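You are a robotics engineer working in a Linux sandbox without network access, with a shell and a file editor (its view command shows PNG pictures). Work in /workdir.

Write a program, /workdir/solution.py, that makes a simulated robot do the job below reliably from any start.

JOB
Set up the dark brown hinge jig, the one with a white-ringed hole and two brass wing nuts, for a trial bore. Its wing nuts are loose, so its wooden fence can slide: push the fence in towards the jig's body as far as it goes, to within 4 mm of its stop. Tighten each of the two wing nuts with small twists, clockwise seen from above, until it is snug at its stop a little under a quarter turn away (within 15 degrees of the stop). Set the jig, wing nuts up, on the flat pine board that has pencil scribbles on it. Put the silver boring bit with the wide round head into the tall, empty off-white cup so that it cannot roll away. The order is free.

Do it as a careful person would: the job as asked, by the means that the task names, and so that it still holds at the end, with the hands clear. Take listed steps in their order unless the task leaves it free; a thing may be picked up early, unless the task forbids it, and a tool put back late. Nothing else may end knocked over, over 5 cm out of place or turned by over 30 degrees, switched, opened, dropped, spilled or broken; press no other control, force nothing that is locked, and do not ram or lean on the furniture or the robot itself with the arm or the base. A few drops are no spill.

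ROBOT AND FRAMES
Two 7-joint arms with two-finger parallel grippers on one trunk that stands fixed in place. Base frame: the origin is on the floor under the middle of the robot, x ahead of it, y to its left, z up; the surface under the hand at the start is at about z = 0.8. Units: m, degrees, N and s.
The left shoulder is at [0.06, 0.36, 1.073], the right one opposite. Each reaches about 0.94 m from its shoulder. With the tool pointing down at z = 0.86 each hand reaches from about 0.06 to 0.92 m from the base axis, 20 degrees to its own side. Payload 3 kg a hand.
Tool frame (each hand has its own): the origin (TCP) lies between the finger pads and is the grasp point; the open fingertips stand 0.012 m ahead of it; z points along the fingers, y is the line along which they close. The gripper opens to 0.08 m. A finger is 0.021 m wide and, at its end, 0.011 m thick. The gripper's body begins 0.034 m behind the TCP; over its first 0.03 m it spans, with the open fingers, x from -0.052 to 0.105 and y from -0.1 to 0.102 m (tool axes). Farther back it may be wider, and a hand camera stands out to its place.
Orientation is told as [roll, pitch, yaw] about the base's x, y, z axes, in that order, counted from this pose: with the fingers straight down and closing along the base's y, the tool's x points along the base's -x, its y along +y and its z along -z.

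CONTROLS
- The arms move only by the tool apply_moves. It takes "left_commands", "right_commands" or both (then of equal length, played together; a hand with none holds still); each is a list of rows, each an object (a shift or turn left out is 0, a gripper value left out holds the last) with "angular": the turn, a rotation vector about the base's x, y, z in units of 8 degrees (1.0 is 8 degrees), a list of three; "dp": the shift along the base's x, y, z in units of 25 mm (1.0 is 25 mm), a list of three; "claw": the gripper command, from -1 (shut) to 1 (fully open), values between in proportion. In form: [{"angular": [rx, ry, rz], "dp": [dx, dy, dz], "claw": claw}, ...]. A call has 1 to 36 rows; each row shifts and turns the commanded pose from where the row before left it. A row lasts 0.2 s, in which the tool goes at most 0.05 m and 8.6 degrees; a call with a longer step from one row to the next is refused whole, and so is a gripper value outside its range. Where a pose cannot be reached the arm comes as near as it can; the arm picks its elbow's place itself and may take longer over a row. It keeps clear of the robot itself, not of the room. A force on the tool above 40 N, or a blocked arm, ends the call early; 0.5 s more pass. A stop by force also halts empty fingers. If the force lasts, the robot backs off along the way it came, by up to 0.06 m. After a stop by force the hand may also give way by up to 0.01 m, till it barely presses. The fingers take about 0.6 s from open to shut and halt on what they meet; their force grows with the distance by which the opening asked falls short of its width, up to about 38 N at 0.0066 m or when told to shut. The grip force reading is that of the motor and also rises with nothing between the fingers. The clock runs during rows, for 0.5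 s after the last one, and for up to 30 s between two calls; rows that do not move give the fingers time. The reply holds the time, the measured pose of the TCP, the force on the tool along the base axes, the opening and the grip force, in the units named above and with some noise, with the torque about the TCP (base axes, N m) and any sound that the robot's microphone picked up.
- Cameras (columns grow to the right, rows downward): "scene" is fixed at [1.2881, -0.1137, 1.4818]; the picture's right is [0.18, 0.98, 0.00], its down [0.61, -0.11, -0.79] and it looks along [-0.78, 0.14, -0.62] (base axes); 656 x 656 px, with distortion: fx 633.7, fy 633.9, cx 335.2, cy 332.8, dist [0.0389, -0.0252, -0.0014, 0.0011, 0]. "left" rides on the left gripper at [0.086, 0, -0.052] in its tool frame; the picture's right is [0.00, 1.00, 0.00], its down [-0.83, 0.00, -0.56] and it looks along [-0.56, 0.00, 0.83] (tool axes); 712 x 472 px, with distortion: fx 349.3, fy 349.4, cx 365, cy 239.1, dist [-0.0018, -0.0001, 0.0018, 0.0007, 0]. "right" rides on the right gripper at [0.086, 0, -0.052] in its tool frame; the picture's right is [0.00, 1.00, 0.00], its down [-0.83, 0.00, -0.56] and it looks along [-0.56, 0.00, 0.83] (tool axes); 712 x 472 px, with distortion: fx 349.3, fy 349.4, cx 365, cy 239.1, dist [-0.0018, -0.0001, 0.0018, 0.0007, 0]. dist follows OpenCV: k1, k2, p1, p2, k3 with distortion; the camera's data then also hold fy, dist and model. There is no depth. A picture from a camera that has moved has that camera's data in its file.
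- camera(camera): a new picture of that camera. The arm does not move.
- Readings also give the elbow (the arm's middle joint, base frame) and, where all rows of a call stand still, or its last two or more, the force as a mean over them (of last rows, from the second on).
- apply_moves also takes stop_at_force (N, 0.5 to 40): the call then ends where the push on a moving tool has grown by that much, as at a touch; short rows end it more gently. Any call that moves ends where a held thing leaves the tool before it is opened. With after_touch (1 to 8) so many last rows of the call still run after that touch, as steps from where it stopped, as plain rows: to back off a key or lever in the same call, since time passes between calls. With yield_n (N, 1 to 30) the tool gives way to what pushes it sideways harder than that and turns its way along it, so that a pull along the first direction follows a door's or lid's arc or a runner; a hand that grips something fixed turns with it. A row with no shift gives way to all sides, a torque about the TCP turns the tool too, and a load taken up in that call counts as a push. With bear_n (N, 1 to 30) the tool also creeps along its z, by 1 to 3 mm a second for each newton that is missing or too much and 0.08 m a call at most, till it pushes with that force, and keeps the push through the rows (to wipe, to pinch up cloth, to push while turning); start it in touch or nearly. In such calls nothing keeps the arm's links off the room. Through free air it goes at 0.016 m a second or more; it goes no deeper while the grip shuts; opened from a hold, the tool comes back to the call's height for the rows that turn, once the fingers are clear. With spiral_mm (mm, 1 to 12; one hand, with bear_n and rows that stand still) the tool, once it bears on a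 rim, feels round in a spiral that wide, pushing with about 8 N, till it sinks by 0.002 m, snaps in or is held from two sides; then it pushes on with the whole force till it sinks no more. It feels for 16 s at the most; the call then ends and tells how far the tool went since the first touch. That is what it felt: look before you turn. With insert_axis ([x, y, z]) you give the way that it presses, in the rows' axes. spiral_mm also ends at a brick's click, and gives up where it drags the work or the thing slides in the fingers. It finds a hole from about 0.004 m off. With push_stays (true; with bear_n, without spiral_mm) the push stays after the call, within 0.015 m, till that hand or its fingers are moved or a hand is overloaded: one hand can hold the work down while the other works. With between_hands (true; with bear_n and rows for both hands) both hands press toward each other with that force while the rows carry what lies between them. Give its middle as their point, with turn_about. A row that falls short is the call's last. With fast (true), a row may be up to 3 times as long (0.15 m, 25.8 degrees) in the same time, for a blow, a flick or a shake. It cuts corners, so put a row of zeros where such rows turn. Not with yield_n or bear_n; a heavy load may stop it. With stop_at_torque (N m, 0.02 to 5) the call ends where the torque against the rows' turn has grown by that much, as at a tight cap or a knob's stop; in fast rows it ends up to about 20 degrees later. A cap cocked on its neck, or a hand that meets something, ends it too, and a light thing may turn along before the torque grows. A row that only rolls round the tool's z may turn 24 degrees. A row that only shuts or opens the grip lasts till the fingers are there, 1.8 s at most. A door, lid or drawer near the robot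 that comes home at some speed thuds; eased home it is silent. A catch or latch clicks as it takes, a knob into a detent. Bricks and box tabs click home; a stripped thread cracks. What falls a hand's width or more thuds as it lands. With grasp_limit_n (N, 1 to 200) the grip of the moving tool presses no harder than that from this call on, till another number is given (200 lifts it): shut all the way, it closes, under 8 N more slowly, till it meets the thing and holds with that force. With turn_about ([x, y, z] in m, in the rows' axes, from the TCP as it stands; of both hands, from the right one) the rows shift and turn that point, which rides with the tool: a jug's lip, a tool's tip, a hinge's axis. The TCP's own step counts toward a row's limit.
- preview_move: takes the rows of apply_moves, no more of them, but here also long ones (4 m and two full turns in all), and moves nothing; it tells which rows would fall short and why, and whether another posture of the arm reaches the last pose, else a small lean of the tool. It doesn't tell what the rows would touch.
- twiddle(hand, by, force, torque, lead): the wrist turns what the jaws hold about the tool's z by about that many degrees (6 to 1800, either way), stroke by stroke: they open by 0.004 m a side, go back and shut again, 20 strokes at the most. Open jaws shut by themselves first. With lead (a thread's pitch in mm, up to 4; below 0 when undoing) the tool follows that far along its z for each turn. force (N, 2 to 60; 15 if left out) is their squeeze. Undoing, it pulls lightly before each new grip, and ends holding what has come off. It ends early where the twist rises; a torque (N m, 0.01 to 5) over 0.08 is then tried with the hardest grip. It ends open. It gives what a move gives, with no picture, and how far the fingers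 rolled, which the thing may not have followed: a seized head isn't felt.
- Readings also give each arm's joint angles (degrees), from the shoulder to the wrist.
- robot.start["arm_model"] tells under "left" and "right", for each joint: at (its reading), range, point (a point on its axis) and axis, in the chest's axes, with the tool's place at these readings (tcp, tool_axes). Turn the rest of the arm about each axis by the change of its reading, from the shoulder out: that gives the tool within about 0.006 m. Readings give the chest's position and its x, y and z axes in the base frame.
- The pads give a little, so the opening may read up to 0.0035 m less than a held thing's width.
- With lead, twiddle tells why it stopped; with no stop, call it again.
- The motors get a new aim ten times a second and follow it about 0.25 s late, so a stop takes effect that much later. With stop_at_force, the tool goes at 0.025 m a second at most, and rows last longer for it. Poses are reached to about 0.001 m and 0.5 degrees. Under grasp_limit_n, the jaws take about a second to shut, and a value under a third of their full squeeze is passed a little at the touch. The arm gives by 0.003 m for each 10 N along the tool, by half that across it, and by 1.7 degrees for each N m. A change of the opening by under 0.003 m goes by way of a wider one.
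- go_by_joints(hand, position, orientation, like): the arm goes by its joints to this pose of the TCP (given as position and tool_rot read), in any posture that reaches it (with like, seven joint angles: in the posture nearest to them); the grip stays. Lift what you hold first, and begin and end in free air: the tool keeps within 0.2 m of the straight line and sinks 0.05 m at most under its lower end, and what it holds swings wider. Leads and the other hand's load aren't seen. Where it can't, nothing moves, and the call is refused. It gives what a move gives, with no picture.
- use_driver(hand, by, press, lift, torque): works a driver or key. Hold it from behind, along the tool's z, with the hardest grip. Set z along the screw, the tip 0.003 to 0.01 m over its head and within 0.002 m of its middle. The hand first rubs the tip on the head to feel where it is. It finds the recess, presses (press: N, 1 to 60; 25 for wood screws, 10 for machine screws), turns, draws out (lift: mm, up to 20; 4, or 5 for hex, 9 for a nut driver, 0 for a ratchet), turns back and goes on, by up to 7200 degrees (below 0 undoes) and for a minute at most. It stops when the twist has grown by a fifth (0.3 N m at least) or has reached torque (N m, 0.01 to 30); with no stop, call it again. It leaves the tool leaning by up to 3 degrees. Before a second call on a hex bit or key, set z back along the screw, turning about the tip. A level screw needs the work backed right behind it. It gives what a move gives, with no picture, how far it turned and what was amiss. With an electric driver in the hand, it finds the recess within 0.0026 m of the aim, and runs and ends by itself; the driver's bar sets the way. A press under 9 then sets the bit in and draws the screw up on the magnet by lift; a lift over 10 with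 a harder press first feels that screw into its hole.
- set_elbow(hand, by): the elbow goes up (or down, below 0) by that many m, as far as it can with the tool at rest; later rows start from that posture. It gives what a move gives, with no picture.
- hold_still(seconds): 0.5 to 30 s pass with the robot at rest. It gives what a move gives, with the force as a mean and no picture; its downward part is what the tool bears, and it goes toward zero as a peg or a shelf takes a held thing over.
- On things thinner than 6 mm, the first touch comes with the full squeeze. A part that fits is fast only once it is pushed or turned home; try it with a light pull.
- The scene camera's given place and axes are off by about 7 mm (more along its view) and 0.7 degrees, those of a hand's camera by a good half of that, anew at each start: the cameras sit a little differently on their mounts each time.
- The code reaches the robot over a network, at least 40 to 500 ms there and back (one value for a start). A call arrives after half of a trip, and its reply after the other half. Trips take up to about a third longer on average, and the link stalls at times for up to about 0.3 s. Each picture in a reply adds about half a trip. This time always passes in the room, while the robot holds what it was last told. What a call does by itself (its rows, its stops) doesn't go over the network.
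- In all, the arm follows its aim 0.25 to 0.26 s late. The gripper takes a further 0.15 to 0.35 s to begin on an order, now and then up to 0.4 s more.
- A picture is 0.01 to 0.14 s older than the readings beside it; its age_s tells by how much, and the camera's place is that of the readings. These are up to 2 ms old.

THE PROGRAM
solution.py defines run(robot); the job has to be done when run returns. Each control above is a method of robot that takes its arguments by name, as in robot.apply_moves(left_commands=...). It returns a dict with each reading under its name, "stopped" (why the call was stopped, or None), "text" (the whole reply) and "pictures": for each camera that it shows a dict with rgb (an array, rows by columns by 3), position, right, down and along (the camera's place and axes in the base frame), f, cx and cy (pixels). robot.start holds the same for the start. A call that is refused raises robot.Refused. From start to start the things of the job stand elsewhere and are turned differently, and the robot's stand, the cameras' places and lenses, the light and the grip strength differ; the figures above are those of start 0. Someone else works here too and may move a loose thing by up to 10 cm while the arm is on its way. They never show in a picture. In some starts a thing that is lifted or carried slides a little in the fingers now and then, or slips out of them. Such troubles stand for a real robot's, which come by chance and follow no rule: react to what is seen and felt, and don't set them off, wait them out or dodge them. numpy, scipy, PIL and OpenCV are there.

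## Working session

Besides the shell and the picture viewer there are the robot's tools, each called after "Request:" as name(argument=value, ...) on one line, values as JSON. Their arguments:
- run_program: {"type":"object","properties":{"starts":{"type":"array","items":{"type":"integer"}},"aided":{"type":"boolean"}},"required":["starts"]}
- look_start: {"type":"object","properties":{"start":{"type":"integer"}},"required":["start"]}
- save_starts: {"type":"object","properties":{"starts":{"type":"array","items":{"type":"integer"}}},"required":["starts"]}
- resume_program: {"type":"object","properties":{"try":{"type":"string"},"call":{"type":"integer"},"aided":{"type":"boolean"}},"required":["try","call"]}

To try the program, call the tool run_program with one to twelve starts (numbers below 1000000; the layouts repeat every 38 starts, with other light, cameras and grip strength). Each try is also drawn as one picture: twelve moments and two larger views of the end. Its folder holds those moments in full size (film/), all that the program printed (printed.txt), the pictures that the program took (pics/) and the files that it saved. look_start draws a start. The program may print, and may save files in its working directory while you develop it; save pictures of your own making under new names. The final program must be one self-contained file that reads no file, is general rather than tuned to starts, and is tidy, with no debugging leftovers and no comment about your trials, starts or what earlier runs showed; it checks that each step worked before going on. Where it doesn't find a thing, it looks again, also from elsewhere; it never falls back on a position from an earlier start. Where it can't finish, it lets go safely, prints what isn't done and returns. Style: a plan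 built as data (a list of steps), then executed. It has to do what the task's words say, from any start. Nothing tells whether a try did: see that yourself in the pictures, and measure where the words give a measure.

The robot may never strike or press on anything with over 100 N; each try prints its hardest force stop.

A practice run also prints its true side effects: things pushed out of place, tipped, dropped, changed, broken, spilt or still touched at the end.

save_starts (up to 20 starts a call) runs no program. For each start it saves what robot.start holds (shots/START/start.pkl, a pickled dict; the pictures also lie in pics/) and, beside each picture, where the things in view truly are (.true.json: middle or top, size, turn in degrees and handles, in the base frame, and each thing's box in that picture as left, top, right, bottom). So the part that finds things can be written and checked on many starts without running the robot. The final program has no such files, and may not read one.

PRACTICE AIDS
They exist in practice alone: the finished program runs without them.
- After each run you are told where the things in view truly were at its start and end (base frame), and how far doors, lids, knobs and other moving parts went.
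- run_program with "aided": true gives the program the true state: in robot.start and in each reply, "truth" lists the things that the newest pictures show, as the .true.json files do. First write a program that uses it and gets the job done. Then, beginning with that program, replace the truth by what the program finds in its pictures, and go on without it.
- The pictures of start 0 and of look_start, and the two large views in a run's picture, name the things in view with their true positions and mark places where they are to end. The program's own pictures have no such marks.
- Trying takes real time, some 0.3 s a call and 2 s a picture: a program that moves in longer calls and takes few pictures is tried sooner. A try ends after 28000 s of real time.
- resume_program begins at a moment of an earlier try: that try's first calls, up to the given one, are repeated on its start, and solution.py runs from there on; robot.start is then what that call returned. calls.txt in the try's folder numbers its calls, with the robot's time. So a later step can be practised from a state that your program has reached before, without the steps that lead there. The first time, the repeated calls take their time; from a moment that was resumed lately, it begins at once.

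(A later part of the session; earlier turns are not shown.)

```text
truly, at the start (base frame, m): jig fence middle [0.666, -0.092, 0.813], slid to 0.02 (shut 0.0, open 0.02); jig right wing cam middle [0.64, -0.164, 0.833], turned to 80.0 degrees (shut 0.0, open 80.0); jig left wing cam middle [0.733, -0.128, 0.833], turned to 80.0 degrees (shut 0.0, open 80.0); hinge boring jig middle [0.693, -0.163, 0.812], turned -159.0 degrees; pencil-marked pine board middle [0.518, -0.156, 0.809], turned -75.0 degrees; hinge cup bit middle [0.325, -0.206, 0.818], turned 11.0 degrees; mixing cup middle [0.497, 0.262, 0.845], turned -115.0 degrees; steel nail middle [0.615, 0.16, 0.846], slid to 0.0 (shut -0.012, open 0.02); sander switch middle [0.755, 0.259, 0.857], slid to 0.0 (shut 0.0, open 0.016); copper nail middle [0.615, 0.29, 0.846], slid to 0.0 (shut -0.012, open 0.02); pine block with nails middle [0.615, 0.22, 0.819], turned -90.0 degrees; cordless palm sander middle [0.79, 0.267, 0.855], turned -90.0 degrees; left long clamp screw handle middle [0.701, -0.268, 0.852], turned to 0.0 degrees (shut -3888.0, open 216.0); battery pack middle [0.79, 0.333, 0.866], turned -90.0 degrees; sander pad middle [0.79, 0.25, 0.808], turned to 0.0 degrees (shut 0.0, open 360.0); left long clamp clutch tab middle [0.739, -0.233, 0.853], turned to -0.0 degrees (shut 0.0, open 9.0)
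truly, at the end (base frame, m): jig fence middle [0.666, -0.092, 0.813], slid to 0.02 (shut 0.0, open 0.02); jig right wing cam middle [0.64, -0.164, 0.833], turned to 80.0 degrees (shut 0.0, open 80.0); jig left wing cam middle [0.733, -0.128, 0.833], turned to 80.0 degrees (shut 0.0, open 80.0); hinge boring jig middle [0.693, -0.163, 0.812], turned -159.0 degrees; pencil-marked pine board middle [0.518, -0.156, 0.809], turned -75.0 degrees; hinge cup bit middle [0.325, -0.206, 0.818], turned 11.0 degrees; mixing cup middle [0.497, 0.262, 0.845], turned -115.0 degrees; pine scrap middle [0.61, 0.45, 0.809], turned -120.0 degrees; copper nail middle [0.615, 0.29, 0.846], slid to 0.0 (shut -0.012, open 0.02); right long clamp screw handle middle [0.706, -0.577, 0.852], turned to -0.0 degrees (shut -3024.0, open 1080.0)
truly, parts that move: jig fence slides from 0 (shut) to 20 (open) mm: 20 at the start, 20 to 20 on the way, 20 at the end; jig right wing cam turns from 0 (shut) to 80 (open) degrees: 80 at the start, 80 to 80 on the way, 80 at the end; jig left wing cam turns from 0 (shut) to 80 (open) degrees: 80 at the start, 80 to 80 on the way, 80 at the end; steel nail slides from -12 (shut) to 20 (open) mm: 0 at the start, 0 to 0 on the way, 0 at the end; sander switch slides from 0 (shut) to 16 (open) mm: 0 at the start, 0 to 0 on the way, 0 at the end; copper nail slides from -12 (shut) to 20 (open) mm: 0 at the start, 0 to 0 on the way, 0 at the end; left long clamp screw handle turns from -3888 (shut) to 216 (open) degrees: 0 at the start, 0 to 0 on the way, 0 at the end; sander pad turns from 0 (shut) to 360 (open) degrees: 0 at the start, 0 to 0 on the way, 0 at the end

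start 47: the program ran to its end; ended at 115 s after 67 calls; force stops 0; side effects: none; picture: runs/009_start47/film.png
truly, at the start (base frame, m): jig fence middle [0.824, -0.087, 0.813], slid to 0.02 (shut 0.0, open 0.02); jig right wing cam middle [0.883, -0.04, 0.833], turned to 80.0 degrees (shut 0.0, open 80.0); jig left wing cam middle [0.784, -0.022, 0.833], turned to 80.0 degrees (shut 0.0, open 80.0); hinge boring jig middle [0.837, -0.012, 0.812], turned -10.0 degrees; pencil-marked pine board middle [0.352, 0.017, 0.809], turned -22.0 degrees; hinge cup bit middle [0.438, -0.235, 0.818], turned 129.0 degrees; mixing cup middle [0.383, 0.375, 0.845], turned 75.0 degrees; steel nail middle [0.565, 0.16, 0.846], slid to 0.0 (shut -0.012, open 0.02); copper nail middle [0.565, 0.29, 0.846], slid to 0.0 (shut -0.012, open 0.02); pine block with nails middle [0.565, 0.22, 0.819], turned -90.0 degrees; left long clamp screw handle middle [0.651, -0.268, 0.852], turned to 0.0 degrees (shut -3888.0, open 216.0); left long clamp clutch tab middle [0.689, -0.233, 0.853], turned to -0.0 degrees (shut 0.0, open 9.0); left long clamp sliding jaw middle [0.704, -0.216, 0.853], slid to 0.8765 (shut 0.068, open 1.0); left long clamp swivel pad middle [0.758, -0.274, 0.852], slid to 0.0 (shut -0.027, open 0.002); sander switch middle [0.705, 0.259, 0.857], slid to 0.0 (shut 0.0, open 0.016); cordless palm sander middle [0.74, 0.267, 0.855], turned -90.0 degrees
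truly, at the end (base frame, m): jig fence middle [0.824, -0.087, 0.813], slid to 0.02 (shut 0.0, open 0.02); jig right wing cam middle [0.883, -0.04, 0.833], turned to 80.0 degrees (shut 0.0, open 80.0); jig left wing cam middle [0.784, -0.022, 0.833], turned to 80.0 degrees (shut 0.0, open 80.0); hinge boring jig middle [0.837, -0.012, 0.812], turned -10.0 degrees; pencil-marked pine board middle [0.352, 0.017, 0.809], turned -22.0 degrees; hinge cup bit middle [0.438, -0.235, 0.818], turned 129.0 degrees; mixing cup middle [0.383, 0.375, 0.845], turned 75.0 degrees; pine scrap middle [0.56, 0.45, 0.809], turned -120.0 degrees; copper nail middle [0.565, 0.29, 0.846], slid to 0.0 (shut -0.012, open 0.02); right long clamp screw handle middle [0.656, -0.577, 0.852], turned to -0.0 degrees (shut -3024.0, open 1080.0); left long clamp screw handle middle [0.651, -0.268, 0.852], turned to 0.0 degrees (shut -3888.0, open 216.0); pine block with nails middle [0.565, 0.22, 0.819], turned -90.0 degrees
truly, parts that move: jig fence slides from 0 (shut) to 20 (open) mm: 20 at the start, 20 to 20 on the way, 20 at the end; jig right wing cam turns from 0 (shut) to 80 (open) degrees: 80 at the start, 80 to 80 on the way, 80 at the end; jig left wing cam turns from 0 (shut) to 80 (open) degrees: 80 at the start, 80 to 80 on the way, 80 at the end; steel nail slides from -12 (shut) to 20 (open) mm: 0 at the start, 0 to 0 on the way, 0 at the end; copper nail slides from -12 (shut) to 20 (open) mm: 0 at the start, 0 to 0 on the way, 0 at the end; left long clamp screw handle turns from -3888 (shut) to 216 (open) degrees: 0 at the start, 0 to 0 on the way, 0 at the end; left long clamp clutch tab turns from 0 (shut) to 9 (open) degrees: -0 at the start, -0 to -0 on the way, -0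 at the end; left long clamp sliding jaw slides from 68 (shut) to 1000 (open) mm: 876.5 at the start, 876.5 to 876.5 on the way, 876.5 at the end

start 57: the program ran to its end; ended at 124 s after 67 calls; force stops 0; side effects: none; picture: runs/009_start57/film.png
truly, at the start (base frame, m): jig fence middle [0.724, 0.111, 0.813], slid to 0.02 (shut 0.0, open 0.02); jig right wing cam middle [0.717, 0.035, 0.833], turned to 80.0 degrees (shut 0.0, open 80.0); jig left wing cam middle [0.798, 0.094, 0.833], turned to 80.0 degrees (shut 0.0, open 80.0); hinge boring jig middle [0.769, 0.049, 0.812], turned -144.0 degrees; pencil-marked pine board middle [0.437, -0.063, 0.809], turned 81.0 degrees; hinge cup bit middle [0.292, -0.475, 0.818], turned -170.0 degrees; mixing cup middle [0.435, 0.452, 0.845], turned 26.0 degrees; copper nail middle [0.565, 0.29, 0.846], slid to 0.0 (shut -0.012, open 0.02); steel nail middle [0.565, 0.16, 0.846], slid to 0.0 (shut -0.012, open 0.02); sander switch middle [0.705, 0.259, 0.857], slid to 0.0 (shut 0.0, open 0.016); left long clamp screw handle middle [0.651, -0.268, 0.852], turned to 0.0 degrees (shut -3888.0, open 216.0); left long clamp clutch tab middle [0.689, -0.233, 0.853], turned to -0.0 degrees (shut 0.0, open 9.0); battery pack middle [0.74, 0.333, 0.866], turned -90.0 degrees; pine block with nails middle [0.565, 0.22, 0.819], turned -90.0 degrees; left long clamp sliding jaw middle [0.703, -0.216, 0.853], slid to 0.8765 (shut 0.068, open 1.0); cordless palm sander middle [0.74, 0.266, 0.855], turned -90.0 degrees
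truly, at the end (base frame, m): jig fence middle [0.724, 0.111, 0.813], slid to 0.02 (shut 0.0, open 0.02); jig right wing cam middle [0.717, 0.035, 0.833], turned to 80.0 degrees (shut 0.0, open 80.0); jig left wing cam middle [0.798, 0.094, 0.833], turned to 80.0 degrees (shut 0.0, open 80.0); hinge boring jig middle [0.769, 0.049, 0.812], turned -144.0 degrees; pencil-marked pine board middle [0.437, -0.063, 0.809], turned 81.0 degrees; hinge cup bit middle [0.292, -0.475, 0.818], turned -170.0 degrees; mixing cup middle [0.435, 0.452, 0.845], turned 26.0 degrees; pine scrap middle [0.56, 0.45, 0.809], turned -120.0 degrees; right long clamp screw handle middle [0.655, -0.577, 0.852], turned to -0.0 degrees (shut -3024.0, open 1080.0); left long clamp screw handle middle [0.651, -0.268, 0.852], turned to 0.0 degrees (shut -3888.0, open 216.0); pine block with nails middle [0.565, 0.22, 0.819], turned -90.0 degrees
truly, parts that move: jig fence slides from 0 (shut) to 20 (open) mm: 20 at the start, 20 to 20 on the way, 20 at the end; jig right wing cam turns from 0 (shut) to 80 (open) degrees: 80 at the start, 80 to 80 on the way, 80 at the end; jig left wing cam turns from 0 (shut) to 80 (open) degrees: 80 at the start, 80 to 80 on the way, 80 at the end; copper nail slides from -12 (shut) to 20 (open) mm: 0 at the start, 0 to 0 on the way, 0 at the end; steel nail slides from -12 (shut) to 20 (open) mm: 0 at the start, 0 to 0 on the way, 0 at the end; sander switch slides from 0 (shut) to 16 (open) mm: 0 at the start, 0 to 0 on the way, 0 at the end; left long clamp screw handle turns from -3888 (shut) to 216 (open) degrees: 0 at the start, 0 to 0 on the way, 0 at the end; left long clamp clutch tab turns from 0 (shut) to 9 (open) degrees: -0 at the start, -0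 to -0 on the way, -0 at the end

start 51: the program ran to its end; ended at 107 s after 67 calls; force stops 0; side effects: none; picture: runs/009_start51/film.png
truly, at the start (base frame, m): jig fence middle [0.856, 0.299, 0.813], slid to 0.02 (shut 0.0, open 0.02); jig right wing cam middle [0.868, 0.224, 0.833], turned to 80.0 degrees (shut 0.0, open 80.0); jig left wing cam middle [0.932, 0.3, 0.833], turned to 80.0 degrees (shut 0.0, open 80.0); hinge boring jig middle [0.915, 0.25, 0.812], turned -130.0 degrees; pencil-marked pine board middle [0.487, 0.012, 0.809], turned -9.0 degrees; hinge cup bit middle [0.426, -0.357, 0.818], turned 89.0 degrees; mixing cup middle [0.414, 0.222, 0.845], turned 6.0 degrees; steel nail middle [0.565, 0.31, 0.846], slid to 0.0 (shut -0.012, open 0.02); left long clamp screw handle middle [0.651, -0.118, 0.852], turned to 0.0 degrees (shut -3888.0, open 216.0); copper nail middle [0.565, 0.44, 0.846], slid to 0.0 (shut -0.012, open 0.02); pine block with nails middle [0.565, 0.37, 0.819], turned -90.0 degrees; left long clamp clutch tab middle [0.689, -0.083, 0.853], turned to -0.0 degrees (shut 0.0, open 9.0); left long clamp sliding jaw middle [0.704, -0.066, 0.853], slid to 0.8765 (shut 0.068, open 1.0); left long clamp swivel pad middle [0.758, -0.124, 0.852], slid to 0.0 (shut -0.027, open 0.002); sander switch middle [0.705, 0.409, 0.857], slid to 0.0 (shut 0.0, open 0.016); cordless palm sander middle [0.74, 0.416, 0.855], turned -90.0 degrees
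truly, at the end (base frame, m): jig fence middle [0.856, 0.299, 0.813], slid to 0.02 (shut 0.0, open 0.02); jig right wing cam middle [0.868, 0.224, 0.833], turned to 80.0 degrees (shut 0.0, open 80.0); jig left wing cam middle [0.932, 0.3, 0.833], turned to 80.0 degrees (shut 0.0, open 80.0); hinge boring jig middle [0.915, 0.25, 0.812], turned -130.0 degrees; pencil-marked pine board middle [0.487, 0.012, 0.809], turned -9.0 degrees; hinge cup bit middle [0.426, -0.357, 0.818], turned 89.0 degrees; mixing cup middle [0.414, 0.222, 0.845], turned 6.0 degrees; copper nail middle [0.565, 0.44, 0.846], slid to 0.0 (shut -0.012, open 0.02); steel nail middle [0.565, 0.31, 0.846], slid to 0.0 (shut -0.012, open 0.02); pine block with nails middle [0.565, 0.37, 0.819], turned -90.0 degrees; right long clamp screw handle middle [0.656, -0.427, 0.852], turned to -0.0 degrees (shut -3024.0, open 1080.0); pine scrap middle [0.56, 0.6, 0.809], turned -120.0 degrees; right long clamp clutch tab middle [0.7, -0.477, 0.853], turned to -0.0 degrees (shut 0.0, open 9.0); sander switch middle [0.705, 0.409, 0.857], slid to 0.0 (shut 0.0, open 0.016); pine scrap middle [0.59, -0.63, 0.809], turned -20.0 degrees; right long clamp sliding jaw middle [0.715, -0.492, 0.853], slid to 0.8714 (shut 0.068, open 1.0)
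truly, parts that move: jig fence slides from 0 (shut) to 20 (open) mm: 20 at the start, 20 to 20 on the way, 20 at the end; jig right wing cam turns from 0 (shut) to 80 (open) degrees: 80 at the start, 80 to 80 on the way, 80 at the end; jig left wing cam turns from 0 (shut) to 80 (open) degrees: 80 at the start, 80 to 80 on the way, 80 at the end; steel nail slides from -12 (shut) to 20 (open) mm: 0 at the start, 0 to 0 on the way, 0 at the end; left long clamp screw handle turns from -3888 (shut) to 216 (open) degrees: 0 at the start, 0 to 0 on the way, 0 at the end; copper nail slides from -12 (shut) to 20 (open) mm: 0 at the start, 0 to 0 on the way, 0 at the end; left long clamp clutch tab turns from 0 (shut) to 9 (open) degrees: -0 at the start, -0 to -0 on the way, -0 at the end; left long clamp sliding jaw slides from 68 (shut) to 1000 (open) mm: 876.5 at the start, 876.5 to 876.5 on the way, 876.5 at the end

start 74: the program ran to its end; ended at 106 s after 67 calls; force stops 0; side effects: none; picture: runs/009_start74/film.png
truly, at the start (base frame, m): jig fence middle [0.848, 0.044, 0.813], slid to 0.02 (shut 0.0, open 0.02); jig right wing cam middle [0.861, 0.119, 0.833], turned to 80.0 degrees (shut 0.0, open 80.0); jig left wing cam middle [0.775, 0.067, 0.833], turned to 80.0 degrees (shut 0.0, open 80.0); hinge boring jig middle [0.808, 0.109, 0.812], turned 31.0 degrees; pencil-marked pine board middle [0.504, -0.105, 0.809], turned 110.0 degrees; hinge cup bit middle [0.366, -0.132, 0.818], turned 117.0 degrees; mixing cup middle [0.375, 0.39, 0.845], turned -150.0 degrees; left long clamp screw handle middle [0.651, -0.168, 0.852], turned to 0.0 degrees (shut -3888.0, open 216.0); left long clamp clutch tab middle [0.689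, -0.133, 0.853], turned to -0.0 degrees (shut 0.0, open 9.0); left long clamp sliding jaw middle [0.704, -0.116, 0.853], slid to 0.8765 (shut 0.068, open 1.0); left long clamp swivel pad middle [0.758, -0.174, 0.852], slid to 0.0 (shut -0.027, open 0.002); sander switch middle [0.705, 0.359, 0.857], slid to 0.0 (shut 0.0, open 0.016); steel nail middle [0.565, 0.26, 0.846], slid to 0.0 (shut -0.012, open 0.02); copper nail middle [0.565, 0.39, 0.846], slid to 0.0 (shut -0.012, open 0.02); battery pack middle [0.74, 0.433, 0.866], turned -90.0 degrees; cordless palm sander middle [0.74, 0.366, 0.855], turned -90.0 degrees
truly, at the end (base frame, m): jig fence middle [0.848, 0.044, 0.813], slid to 0.02 (shut 0.0, open 0.02); jig right wing cam middle [0.861, 0.119, 0.833], turned to 80.0 degrees (shut 0.0, open 80.0); jig left wing cam middle [0.775, 0.067, 0.833], turned to 80.0 degrees (shut 0.0, open 80.0); hinge boring jig middle [0.808, 0.109, 0.812], turned 31.0 degrees; pencil-marked pine board middle [0.504, -0.105, 0.809], turned 110.0 degrees; hinge cup bit middle [0.366, -0.132, 0.818], turned 117.0 degrees; mixing cup middle [0.375, 0.39, 0.845], turned -150.0 degrees; copper nail middle [0.565, 0.39, 0.846], slid to 0.0 (shut -0.012, open 0.02); pine scrap middle [0.56, 0.55, 0.809], turned -120.0 degrees; pine block with nails middle [0.565, 0.32, 0.819], turned -90.0 degrees; right long clamp screw handle middle [0.656, -0.477, 0.852], turned to -0.0 degrees (shut -3024.0, open 1080.0); right long clamp clutch tab middle [0.7, -0.527, 0.853], turned to -0.0 degrees (shut 0.0, open 9.0); right long clamp sliding jaw middle [0.715, -0.542, 0.853], slid to 0.8714 (shut 0.068, open 1.0); battery pack middle [0.74, 0.433, 0.866], turned -90.0 degrees
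truly, parts that move: jig fence slides from 0 (shut) to 20 (open) mm: 20 at the start, 20 to 20 on the way, 20 at the end; jig right wing cam turns from 0 (shut) to 80 (open) degrees: 80 at the start, 80 to 80 on the way, 80 at the end; jig left wing cam turns from 0 (shut) to 80 (open) degrees: 80 at the start, 80 to 80 on the way, 80 at the end; left long clamp screw handle turns from -3888 (shut) to 216 (open) degrees: 0 at the start, 0 to 0 on the way, 0 at the end; left long clamp clutch tab turns from 0 (shut) to 9 (open) degrees: -0 at the start, -0 to -0 on the way, -0 at the end; left long clamp sliding jaw slides from 68 (shut) to 1000 (open) mm: 876.5 at the start, 876.5 to 876.5 on the way, 876.5 at the end; left long clamp swivel pad slides from -27 (shut) to 2 (open) mm: 0 at the start, 0 to 0 on the way, 0 at the end; sander switch slides from 0 (shut) to 16 (open) mm: 0 at the start, 0 to 0 on the way, 0 at the end

start 70: the program ran to its end; ended at 109 s after 67 calls; force stops 0; side effects: none; picture: runs/009_start70/film.png
truly, at the start (base frame, m): jig fence middle [0.704, -0.111, 0.813], slid to 0.02 (shut 0.0, open 0.02); jig right wing cam middle [0.712, -0.187, 0.833], turned to 80.0 degrees (shut 0.0, open 80.0); jig left wing cam middle [0.78, -0.113, 0.833], turned to 80.0 degrees (shut 0.0, open 80.0); hinge boring jig middle [0.76, -0.162, 0.812], turned -132.0 degrees; pencil-marked pine board middle [0.566, 0.037, 0.809], turned -82.0 degrees; hinge cup bit middle [0.609, -0.201, 0.818], turned 163.0 degrees; mixing cup middle [0.41, 0.197, 0.845], turned -168.0 degrees; copper nail middle [0.715, 0.19, 0.846], slid to 0.0 (shut -0.012, open 0.02); steel nail middle [0.715, 0.06, 0.846], slid to 0.0 (shut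 -0.012, open 0.02); pine block with nails middle [0.715, 0.12, 0.819], turned -90.0 degrees
truly, at the end (base frame, m): jig fence middle [0.704, -0.111, 0.813], slid to 0.02 (shut 0.0, open 0.02); jig right wing cam middle [0.712, -0.187, 0.833], turned to 80.0 degrees (shut 0.0, open 80.0); jig left wing cam middle [0.78, -0.113, 0.833], turned to 80.0 degrees (shut 0.0, open 80.0); hinge boring jig middle [0.76, -0.162, 0.812], turned -132.0 degrees; pencil-marked pine board middle [0.566, 0.037, 0.809], turned -82.0 degrees; hinge cup bit middle [0.609, -0.201, 0.818], turned 163.0 degrees; mixing cup middle [0.41, 0.197, 0.845], turned -168.0 degrees
truly, parts that move: jig fence slides from 0 (shut) to 20 (open) mm: 20 at the start, 20 to 20 on the way, 20 at the end; jig right wing cam turns from 0 (shut) to 80 (open) degrees: 80 at the start, 80 to 80 on the way, 80 at the end; jig left wing cam turns from 0 (shut) to 80 (open) degrees: 80 at the start, 80 to 80 on the way, 80 at the end; copper nail slides from -12 (shut) to 20 (open) mm: 0 at the start, 0 to 0 on the way, 0 at the end; steel nail slides from -12 (shut) to 20 (open) mm: 0 at the start, 0 to 0 on the way, 0 at the end; left long clamp screw handle turns from -3888 (shut) to 216 (open) degrees: 0 at the start, 0 to 0 on the way, 0 at the end; left long clamp clutch tab turns from 0 (shut) to 9 (open) degrees: -0 at the start, -0 to -0 on the way, -0 at the end; left long clamp sliding jaw slides from 68 (shut) to 1000 (open) mm: 876.5 at the start, 876.5 to 876.5 on the way, 876.5 at the end

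start 68: the program ran to its end; ended at 129 s after 67 calls; force stops 0; side effects: none; picture: runs/009_start68/film.png
truly, at the start (base frame, m): jig fence middle [0.615, 0.094, 0.813], slid to 0.02 (shut 0.0, open 0.02); jig right wing cam middle [0.656, 0.03, 0.833], turned to 80.0 degrees (shut 0.0, open 80.0); jig left wing cam middle [0.684, 0.126, 0.833], turned to 80.0 degrees (shut 0.0, open 80.0); hinge boring jig middle [0.688, 0.072, 0.812], turned -107.0 degrees; pencil-marked pine board middle [0.364, -0.105, 0.809], turned 108.0 degrees; hinge cup bit middle [0.507, -0.072, 0.818], turned 118.0 degrees; mixing cup middle [0.317, 0.464, 0.845], turned 65.0 degrees; left long clamp screw handle middle [0.701, -0.168, 0.852], turned to 0.0 degrees (shut -3888.0, open 216.0); steel nail middle [0.615, 0.26, 0.846], slid to 0.0 (shut -0.012, open 0.02); left long clamp clutch tab middle [0.739, -0.133, 0.853], turned to -0.0 degrees (shut 0.0, open 9.0); left long clamp sliding jaw middle [0.754, -0.116, 0.853], slid to 0.8765 (shut 0.068, open 1.0); copper nail middle [0.615, 0.39, 0.846], slid to 0.0 (shut -0.012, open 0.02); pine block with nails middle [0.615, 0.32, 0.819], turned -90.0 degrees; left long clamp swivel pad middle [0.808, -0.174, 0.852], slid to 0.0 (shut -0.027, open 0.002); sander switch middle [0.755, 0.359, 0.857], slid to 0.0 (shut 0.0, open 0.016)
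truly, at the end (base frame, m): jig fence middle [0.615, 0.094, 0.813], slid to 0.02 (shut 0.0, open 0.02); jig right wing cam middle [0.656, 0.03, 0.833], turned to 80.0 degrees (shut 0.0, open 80.0); jig left wing cam middle [0.684, 0.126, 0.833], turned to 80.0 degrees (shut 0.0, open 80.0); hinge boring jig middle [0.688, 0.072, 0.812], turned -107.0 degrees; pencil-marked pine board middle [0.364, -0.105, 0.809], turned 108.0 degrees; hinge cup bit middle [0.507, -0.072, 0.818], turned 118.0 degrees; mixing cup middle [0.317, 0.464, 0.845], turned 65.0 degrees; copper nail middle [0.615, 0.39, 0.846], slid to 0.0 (shut -0.012, open 0.02); pine scrap middle [0.61, 0.55, 0.809], turned -120.0 degrees; pine block with nails middle [0.615, 0.32, 0.819], turned -90.0 degrees; steel nail middle [0.615, 0.26, 0.846], slid to 0.0 (shut -0.012, open 0.02); right long clamp screw handle middle [0.706, -0.477, 0.852], turned to -0.0 degrees (shut -3024.0, open 1080.0)
truly, parts that move: jig fence slides from 0 (shut) to 20 (open) mm: 20 at the start, 20 to 20 on the way, 20 at the end; jig right wing cam turns from 0 (shut) to 80 (open) degrees: 80 at the start, 80 to 80 on the way, 80 at the end; jig left wing cam turns from 0 (shut) to 80 (open) degrees: 80 at the start, 80 to 80 on the way, 80 at the end; left long clamp screw handle turns from -3888 (shut) to 216 (open) degrees: 0 at the start, 0 to 0 on the way, 0 at the end; steel nail slides from -12 (shut) to 20 (open) mm: 0 at the start, 0 to 0 on the way, 0 at the end; left long clamp clutch tab turns from 0 (shut) to 9 (open) degrees: -0 at the start, -0 to -0 on the way, -0 at the end; left long clamp sliding jaw slides from 68 (shut) to 1000 (open) mm: 876.5 at the start, 876.5 to 876.5 on the way, 876.5 at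 the end; copper nail slides from -12 (shut) to 20 (open) mm: 0 at the start, 0 to 0 on the way, 0 at the end

start 66: the program ran to its end; ended at 124 s after 67 calls; force stops 0; side effects: none; picture: runs/009_start66/film.png
truly, at the start (base frame, m): jig fence middle [0.822, -0.046, 0.813], slid to 0.02 (shut 0.0, open 0.02); jig right wing cam middle [0.747, -0.056, 0.833], turned to 80.0 degrees (shut 0.0, open 80.0); jig left wing cam middle [0.822, -0.122, 0.833], turned to 80.0 degrees (shut 0.0, open 80.0); hinge boring jig middle [0.772, -0.103, 0.812], turned 139.0 degrees; pencil-marked pine board middle [0.459, -0.296, 0.809], turned -6.0 degrees; hinge cup bit middle [0.256, -0.652, 0.818], turned -128.0 degrees; mixing cup middle [0.344, -0.127, 0.845], turned 105.0 degrees; left long clamp screw handle middle [0.651, -0.418, 0.852], turned to 0.0 degrees (shut -3888.0, open 216.0); left long clamp clutch tab middle [0.689, -0.383, 0.853], turned to -0.0 degrees (shut 0.0, open 9.0); left long clamp sliding jaw middle [0.704, -0.366, 0.853], slid to 0.8765 (shut 0.068, open 1.0); left long clamp swivel pad middle [0.758, -0.424, 0.852], slid to 0.0 (shut -0.027, open 0.002); steel nail middle [0.565, 0.01, 0.846], slid to 0.0 (shut -0.012, open 0.02); corner block middle [0.834, -0.434, 0.838], turned -90.0 degrees
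truly, at the end (base frame, m): jig fence middle [0.822, -0.046, 0.813], slid to 0.02 (shut 0.0, open 0.02); jig right wing cam middle [0.747, -0.056, 0.833], turned to 80.0 degrees (shut 0.0, open 80.0); jig left wing cam middle [0.822, -0.122, 0.833], turned to 80.0 degrees (shut 0.0, open 80.0); hinge boring jig middle [0.772, -0.103, 0.812], turned 139.0 degrees; pencil-marked pine board middle [0.459, -0.296, 0.809], turned -6.0 degrees; hinge cup bit middle [0.256, -0.652, 0.818], turned -128.0 degrees; mixing cup middle [0.344, -0.127, 0.845], turned 105.0 degrees; left long clamp screw handle middle [0.651, -0.418, 0.852], turned to 0.0 degrees (shut -3888.0, open 216.0); pine scrap middle [0.56, 0.3, 0.809], turned -120.0 degrees; left long clamp clutch tab middle [0.689, -0.383, 0.853], turned to -0.0 degrees (shut 0.0, open 9.0); left long clamp sliding jaw middle [0.704, -0.366, 0.853], slid to 0.8765 (shut 0.068, open 1.0)
truly, parts that move: jig fence slides from 0 (shut) to 20 (open) mm: 20 at the start, 20 to 20 on the way, 20 at the end; jig right wing cam turns from 0 (shut) to 80 (open) degrees: 80 at the start, 80 to 80 on the way, 80 at the end; jig left wing cam turns from 0 (shut) to 80 (open) degrees: 80 at the start, 80 to 80 on the way, 80 at the end; left long clamp screw handle turns from -3888 (shut) to 216 (open) degrees: 0 at the start, 0 to 0 on the way, 0 at the end; left long clamp clutch tab turns from 0 (shut) to 9 (open) degrees: -0 at the start, -0 to -0 on the way, -0 at the end; left long clamp sliding jaw slides from 68 (shut) to 1000 (open) mm: 876.5 at the start, 876.5 to 876.5 on the way, 876.5 at the end; left long clamp swivel pad slides from -27 (shut) to 2 (open) mm: 0 at the start, 0 to 0 on the way, 0 at the end; steel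 nail slides from -12 (shut) to 20 (open) mm: 0 at the start, 0 to 0 on the way, 0 at the end

start 58: the program ran to its end; ended at 102 s after 67 calls; force stops 0; side effects: none; picture: runs/009_start58/film.png
truly, at the start (base frame, m): jig fence middle [0.916, -0.306, 0.813], slid to 0.02 (shut 0.0, open 0.02); jig right wing cam middle [0.964, -0.247, 0.833], turned to 80.0 degrees (shut 0.0, open 80.0); jig left wing cam middle [0.864, -0.251, 0.833], turned to 80.0 degrees (shut 0.0, open 80.0); hinge boring jig middle [0.913, -0.23, 0.812], turned 2.0 degrees; pencil-marked pine board middle [0.355, -0.171, 0.809], turned -180.0 degrees; hinge cup bit middle [0.351, -0.696, 0.818], turned -117.0 degrees; mixing cup middle [0.401, 0.096, 0.845], turned 8.0 degrees; copper nail middle [0.565, 0.04, 0.846], slid to 0.0 (shut -0.012, open 0.02); steel nail middle [0.565, -0.09, 0.846], slid to 0.0 (shut -0.012, open 0.02); pine block with nails middle [0.565, -0.03, 0.819], turned -90.0 degrees; sander switch middle [0.705, 0.009, 0.857], slid to 0.0 (shut 0.0, open 0.016); left long clamp screw handle middle [0.651, -0.518, 0.852], turned to 0.0 degrees (shut -3888.0, open 216.0); left long clamp clutch tab middle [0.689, -0.483, 0.853], turned to -0.0 degrees (shut 0.0, open 9.0); pine scrap middle [0.56, 0.2, 0.809], turned -120.0 degrees; battery pack middle [0.74, 0.083, 0.866], turned -90.0 degrees; left long clamp sliding jaw middle [0.704, -0.466, 0.853], slid to 0.8765 (shut 0.068, open 1.0)
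truly, at the end (base frame, m): jig fence middle [0.916, -0.306, 0.813], slid to 0.02 (shut 0.0, open 0.02); jig right wing cam middle [0.964, -0.247, 0.833], turned to 80.0 degrees (shut 0.0, open 80.0); jig left wing cam middle [0.864, -0.251, 0.833], turned to 80.0 degrees (shut 0.0, open 80.0); hinge boring jig middle [0.913, -0.23, 0.812], turned 2.0 degrees; pencil-marked pine board middle [0.355, -0.171, 0.809], turned -180.0 degrees; hinge cup bit middle [0.351, -0.696, 0.818], turned -117.0 degrees; mixing cup middle [0.401, 0.096, 0.845], turned 8.0 degrees; left long clamp screw handle middle [0.651, -0.518, 0.852], turned to 0.0 degrees (shut -3888.0, open 216.0); left long clamp clutch tab middle [0.689, -0.483, 0.853], turned to -0.0 degrees (shut 0.0, open 9.0); left long clamp sliding jaw middle [0.704, -0.466, 0.853], slid to 0.8765 (shut 0.068, open 1.0)
truly, parts that move: jig fence slides from 0 (shut) to 20 (open) mm: 20 at the start, 20 to 20 on the way, 20 at the end; jig right wing cam turns from 0 (shut) to 80 (open) degrees: 80 at the start, 80 to 80 on the way, 80 at the end; jig left wing cam turns from 0 (shut) to 80 (open) degrees: 80 at the start, 80 to 80 on the way, 80 at the end; copper nail slides from -12 (shut) to 20 (open) mm: 0 at the start, 0 to 0 on the way, 0 at the end; steel nail slides from -12 (shut) to 20 (open) mm: 0 at the start, 0 to 0 on the way, 0 at the end; sander switch slides from 0 (shut) to 16 (open) mm: 0 at the start, 0 to 0 on the way, 0 at the end; left long clamp screw handle turns from -3888 (shut) to 216 (open) degrees: 0 at the start, 0 to 0 on the way, 0 at the end; left long clamp clutch tab turns from 0 (shut) to 9 (open) degrees: -0 at the start, -0 to -0 on the way, -0 at the end
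```

```bash
cd /workdir; ls; ls dev runs; cat dev/kin.py; cat dev/pic.py
```

```text
dev
pics
runs
shots
solution.py
start0
dev:
cal1.py
cam.py
data.py
hm1.py
kin.py
m0.png
m1.png
m2.png
m3.png
mont.py
pic.py
summ.py
v.png
v2.png
x1.py
x2.py
x3.py
x4.py
x5.py
xlib.py

runs:
003_start1
004_start1
005_start1
006_start1
007_start7
008_start6
009_start45
009_start47
009_start49
009_start51
009_start57
009_start58
009_start62
009_start66
009_start67
009_start68
009_start70
009_start74
import numpy as np
from scipy.spatial.transform import Rotation

FINGERS_DOWN = np.diag([-1.0, 1.0, -1.0])
CAMERA_AT = np.array([0.086, 0.0, -0.052])
CAMERA_LOOKS = np.array([-0.5628, 0.0, 0.8266])

def turn(yaw, pitch=0.0, roll=0.0):
    return Rotation.from_euler("xyz", [roll, pitch, yaw], degrees=True).as_matrix()

def tool(yaw, pitch=0.0, roll=0.0):
    return turn(yaw, pitch, roll) @ FINGERS_DOWN

def wrap(angle, period=360.0):
    return (angle + period / 2) % period - period / 2

class Chain:
    """Kinematics of one arm, for many poses at once."""

    def __init__(self, model, chest, chest_axes):
        axes = np.array(chest_axes).T
        self.at = np.radians(model["at"])
        self.low, self.high = np.radians(model["range"]).T
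        self.points = np.array(model["point"]) @ axes.T + chest
        self.axes = np.array(model["axis"]) @ axes.T
        self.axes /= np.linalg.norm(self.axes, axis=1, keepdims=True)
        self.tcp = axes @ model["tcp"] + chest
        self.tool_axes = Rotation.from_matrix(axes @ np.array(model["tool_axes"]).T).as_matrix()
        self.shoulder = self.points[0]
        self.sense = np.sign(self.axes[0, 2])
        self.rest = np.radians([0, 10, 0, 110, 0, 65, -45])
        self.low = self.low + np.radians([6, 12, 6, 30, 6, 6, 6])
        self.high = self.high - np.radians([6, 12, 6, 2, 6, 6, 6])

    def forward(self, q):
        n = len(q)
        rot, shift = np.tile(np.eye(3), (n, 1, 1)), np.zeros((n, 3))
        points, axes = [], []
        for j in range(7):
            points.append(rot @ self.points[j] + shift)
            axes.append(rot @ self.axes[j])
            k = np.cross(np.eye(3), self.axes[j])
            angle = (q[:, j] - self.at[j])[:, None, None]
            rot = rot @ (np.eye(3) + np.sin(angle) * k + (1 - np.cos(angle)) * (k @ k))
            shift = points[-1] - rot @ self.points[j]
        return rot @ self.tcp + shift, rot @ self.tool_axes, np.stack(points, 1), np.stack(axes, 1)

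    def postures(self, places, rots):
        """Good joint angles for each pose, with the elbow swung aside only where that is needed."""
        places, rots = np.array(places, float), np.array(rots)
        q, ok = self.solve(places, rots, self.seed(places, rots, 0))
        for swivel in (-1.0, 1.0):
            todo = np.flatnonzero(~ok & (np.linalg.norm((places - self.shoulder)[:, :2], axis=1) < 0.7))
            if len(todo):
                q[todo], ok[todo] = self.solve(places[todo], rots[todo], self.seed(places[todo], rots[todo], swivel))
        return q, ok

    def seed(self, places, rots, swivel):
        q = np.tile(self.rest, (len(places), 1))
        out = places - self.shoulder
        bearing = np.arctan2(out[:, 1], out[:, 0])
        q[:, 0] = self.sense * bearing
        if swivel:
            q[:, :6] += np.radians([-60 * swivel, -35, 75 * swivel, 50, 55 * swivel, -30])
        yaw = np.arctan2(-rots[:, 1, 0] - rots[:, 0, 1], -rots[:, 0, 0] + rots[:, 1, 1])
        q[:, 6] = self.rest[6] + wrap(self.sense * (bearing - yaw) - self.rest[6], 2 * np.pi)
        return q

    def solve(self, places, rots, q, rounds=40):
        """Joint angles for the poses, and which of the poses they reach."""
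        q = np.clip(q, self.low, self.high)
        for _ in range(rounds):
            tcp, rot, points, axes = self.forward(q)
            error = np.hstack([places - tcp, 0.3 * Rotation.from_matrix(rots @ rot.transpose(0, 2, 1)).as_rotvec()])
            if np.abs(error).max() < 3e-4:
                break
            jac = np.concatenate([np.cross(axes, tcp[:, None] - points), 0.3 * axes], 2)
            pull = (jac @ error[..., None])[..., 0]
            jac = jac * ~(((q <= self.low) & (pull < 0)) | ((q >= self.high) & (pull > 0)))[..., None]
            weights = np.linalg.solve(jac.transpose(0, 2, 1) @ jac + 2e-4 * np.eye(6), error[..., None])
            step = (jac @ weights)[..., 0]
            step /= np.maximum(1, np.abs(step).max(1, keepdims=True) / 0.3)
            q = np.clip(q + step, self.low, self.high)
        return q, (np.linalg.norm(error, axis=1) < 0.0015) & (points[:, 3, 2] > 1.05)
import itertools
import cv2
import numpy as np
from scipy.optimize import least_squares
from scipy.spatial.transform import Rotation

TABLE = 0.8

def blur(image, sigma):
    return cv2.GaussianBlur(image, (0, 0), sigma)

def box(image, size):
    return cv2.blur(image, (size, size))

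class Grid:
    """Square cells on a level plane: rows run along its x, columns along its y."""

    def __init__(self, centre, half_x, half_y, cell):
        self.cell = cell
        self.shape = (2 * round(half_x / cell) + 1, 2 * round(half_y / cell) + 1)
        self.corner = np.array(centre[:2]) - cell * (np.array(self.shape) // 2)

    def places(self, index, z):
        xy = self.corner + self.cell * np.asarray(index)
        return np.concatenate([xy, np.full(xy.shape[:-1] + (1,), z)], -1)

    def plane(self, z):
        return self.places(np.moveaxis(np.indices(self.shape), 0, -1), z).astype(np.float32)

    def index(self, places):
        cells = np.rint((places[..., :2] - self.corner) / self.cell).astype(int)
        return np.clip(cells[..., 0], 0, self.shape[0] - 1), np.clip(cells[..., 1], 0, self.shape[1] - 1)

class Picture:
    """One camera picture, freed of its lens distortion."""

    def __init__(self, data, mount):
        self.mount = mount
        self.lens = np.array([[data["f"], 0, data["cx"]], [0, data.get("fy", data["f"]), data["cy"]], [0, 0, 1]])
        rgb = np.ascontiguousarray(data["rgb"], np.uint8)
        dist = np.array(data.get("dist", np.zeros(5)), float)
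        maps = cv2.initUndistortRectifyMap(self.lens, dist, None, self.lens, rgb.shape[1::-1], cv2.CV_32FC1)
        self.rgb = cv2.remap(rgb, *maps, cv2.INTER_CUBIC, borderMode=cv2.BORDER_REPLICATE)
        self.told_place = np.array(data["position"], float)
        self.told_axes = Rotation.from_matrix(np.array([data["right"], data["down"], data["along"]]).T).as_matrix()
        self.clear = np.zeros(rgb.shape[:2], np.float32)
        self.clear[3:-3, 3:-3] = 1
        self.light = np.log(self.rgb.astype(np.float32).mean(2) + 8)

    def pose(self, mount=None):
        mount = self.mount if mount is None else mount
        return self.told_place + self.told_axes @ mount[:3], self.told_axes @ Rotation.from_rotvec(mount[3:]).as_matrix()

    def project(self, places):
        place, axes = self.pose()
        seen = (places - place.astype(places.dtype)) @ (self.lens @ axes.T).T.astype(places.dtype)
        return seen[..., :2] / np.maximum(seen[..., 2:], 1e-4)

    def cast(self, pixels, z, mount=None):
        """Where the rays through these pixels meet the level z."""
        place, axes = self.pose(mount)
        rays = np.c_[pixels, np.ones(len(pixels))] @ (axes @ np.linalg.inv(self.lens)).T
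        return place + rays * ((z - place[2]) / rays[:, 2:])

    def flat(self, layer, grid, z):
        """A layer of this picture as seen from above, were everything at the level z."""
        place, axes = self.pose()
        to_room = np.c_[[0, grid.cell, 0], [grid.cell, 0, 0], np.r_[grid.corner, z] - place]
        return cv2.warpPerspective(layer, self.lens @ axes.T @ to_room, grid.shape[::-1],
                                   flags=cv2.INTER_LINEAR | cv2.WARP_INVERSE_MAP)

    def hide_fingers(self, opening):
        """Marks the pixels that a hand camera's own fingers cover."""
        to_camera = np.array([[0, 1, 0], [-0.8266, 0, -0.5628], [-0.5628, 0, 0.8266]])
        for side in (-1, 1):
            corners = np.array([[x, side * (opening / 2 + y), z] for x in (-0.015, 0.015)
                                for y, z in ((-0.007, 0.018), (0.016, 0.018), (-0.007, -0.04), (0.034, -0.04))])
            pixels = (corners - [0.086, 0.0, -0.052]) @ (self.lens @ to_camera).T
            cv2.fillConvexPoly(self.clear, cv2.convexHull((pixels[:, :2] / pixels[:, 2:]).astype(np.int32)), 0)

def grain(picture, grid, z, fine, coarse):
    """The surface pattern at level z, without the lighting, and where the picture has it."""
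    light = picture.flat(picture.light, grid, z)
    clear = cv2.erode(picture.flat(picture.clear, grid, z), np.ones((3, 3)), iterations=round(2 * coarse)) > 0.99
    detail = blur(light, fine) - blur(light, coarse)
    return detail / np.sqrt(blur(detail * detail, 2 * coarse) + 1e-5) * clear, clear

def table_matches(a, b):
    """Pixels of the two pictures that show the same spots of the table."""
    middle = np.array([[a.lens[0, 2], 170.0]])
    grid = Grid((a.cast(middle, TABLE)[0] + b.cast(middle, TABLE)[0]) / 2, 0.25, 0.25, 0.001)
    (one, one_clear), (two, two_clear) = grain(a, grid, TABLE, 0.8, 3), grain(b, grid, TABLE, 0.8, 3)
    half, reach = 16, 18
    both = cv2.erode((one_clear & two_clear).astype(np.uint8), np.ones((2 * half + 1,) * 2))
    spots, shifts = [], []
    for row, col in itertools.product(range(half + reach, grid.shape[0] - half - reach, 28), repeat=2):
        if both[row, col]:
            fit = cv2.matchTemplate(two[row - half - reach:row + half + reach + 1, col - half - reach:col + half + reach + 1],
                                    one[row - half:row + half + 1, col - half:col + half + 1], cv2.TM_CCOEFF_NORMED)
            i, j = np.unravel_index(fit.argmax(), fit.shape)
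            if min(i, j) > 0 and max(i, j) < 2 * reach:
                best, down, right = fit[i, j], fit[i - 1:i + 2, j].copy(), fit[i, j - 1:j + 2].copy()
                fit[max(i - 3, 0):i + 4, max(j - 3, 0):j + 4] = 0
                if best > 0.35 and best > 1.4 * fit.max():
                    spots.append((row, col))
                    shifts.append([k - reach + (v[0] - v[2]) / (2 * (v[0] + v[2] - 2 * v[1])) for k, v in ((i, down), (j, right))])
    spots, shifts = np.reshape(spots, (-1, 2)), np.reshape(shifts, (-1, 2))
    return a.project(grid.places(spots, TABLE)), b.project(grid.places(spots + shifts, TABLE))

def fit_mount(matches, mount):
    """How a hand camera sits off its given place: the shift and turn under which its views of the table agree."""
    def misfit(guess):
        gaps = [(a.cast(one, TABLE, guess) - b.cast(two, TABLE, guess))[:, :2].ravel() for a, b, one, two in matches]
        return 1000 * np.concatenate(gaps)
    spread = np.array([0.003] * 3 + [0.006] * 3)
    for scale, power in ((4.0, 0.5), (1.5, 0.75), (0.6, 1), (0.5, 1)):
        gaps = misfit(mount).reshape(-1, 2)
        weights = np.repeat((1 + (gaps ** 2).sum(1) / scale ** 2) ** -power, 2)
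        mount = least_squares(lambda guess: np.r_[weights * misfit(guess), guess / spread], mount, x_scale=spread).x
    return mount, misfit(mount)
```

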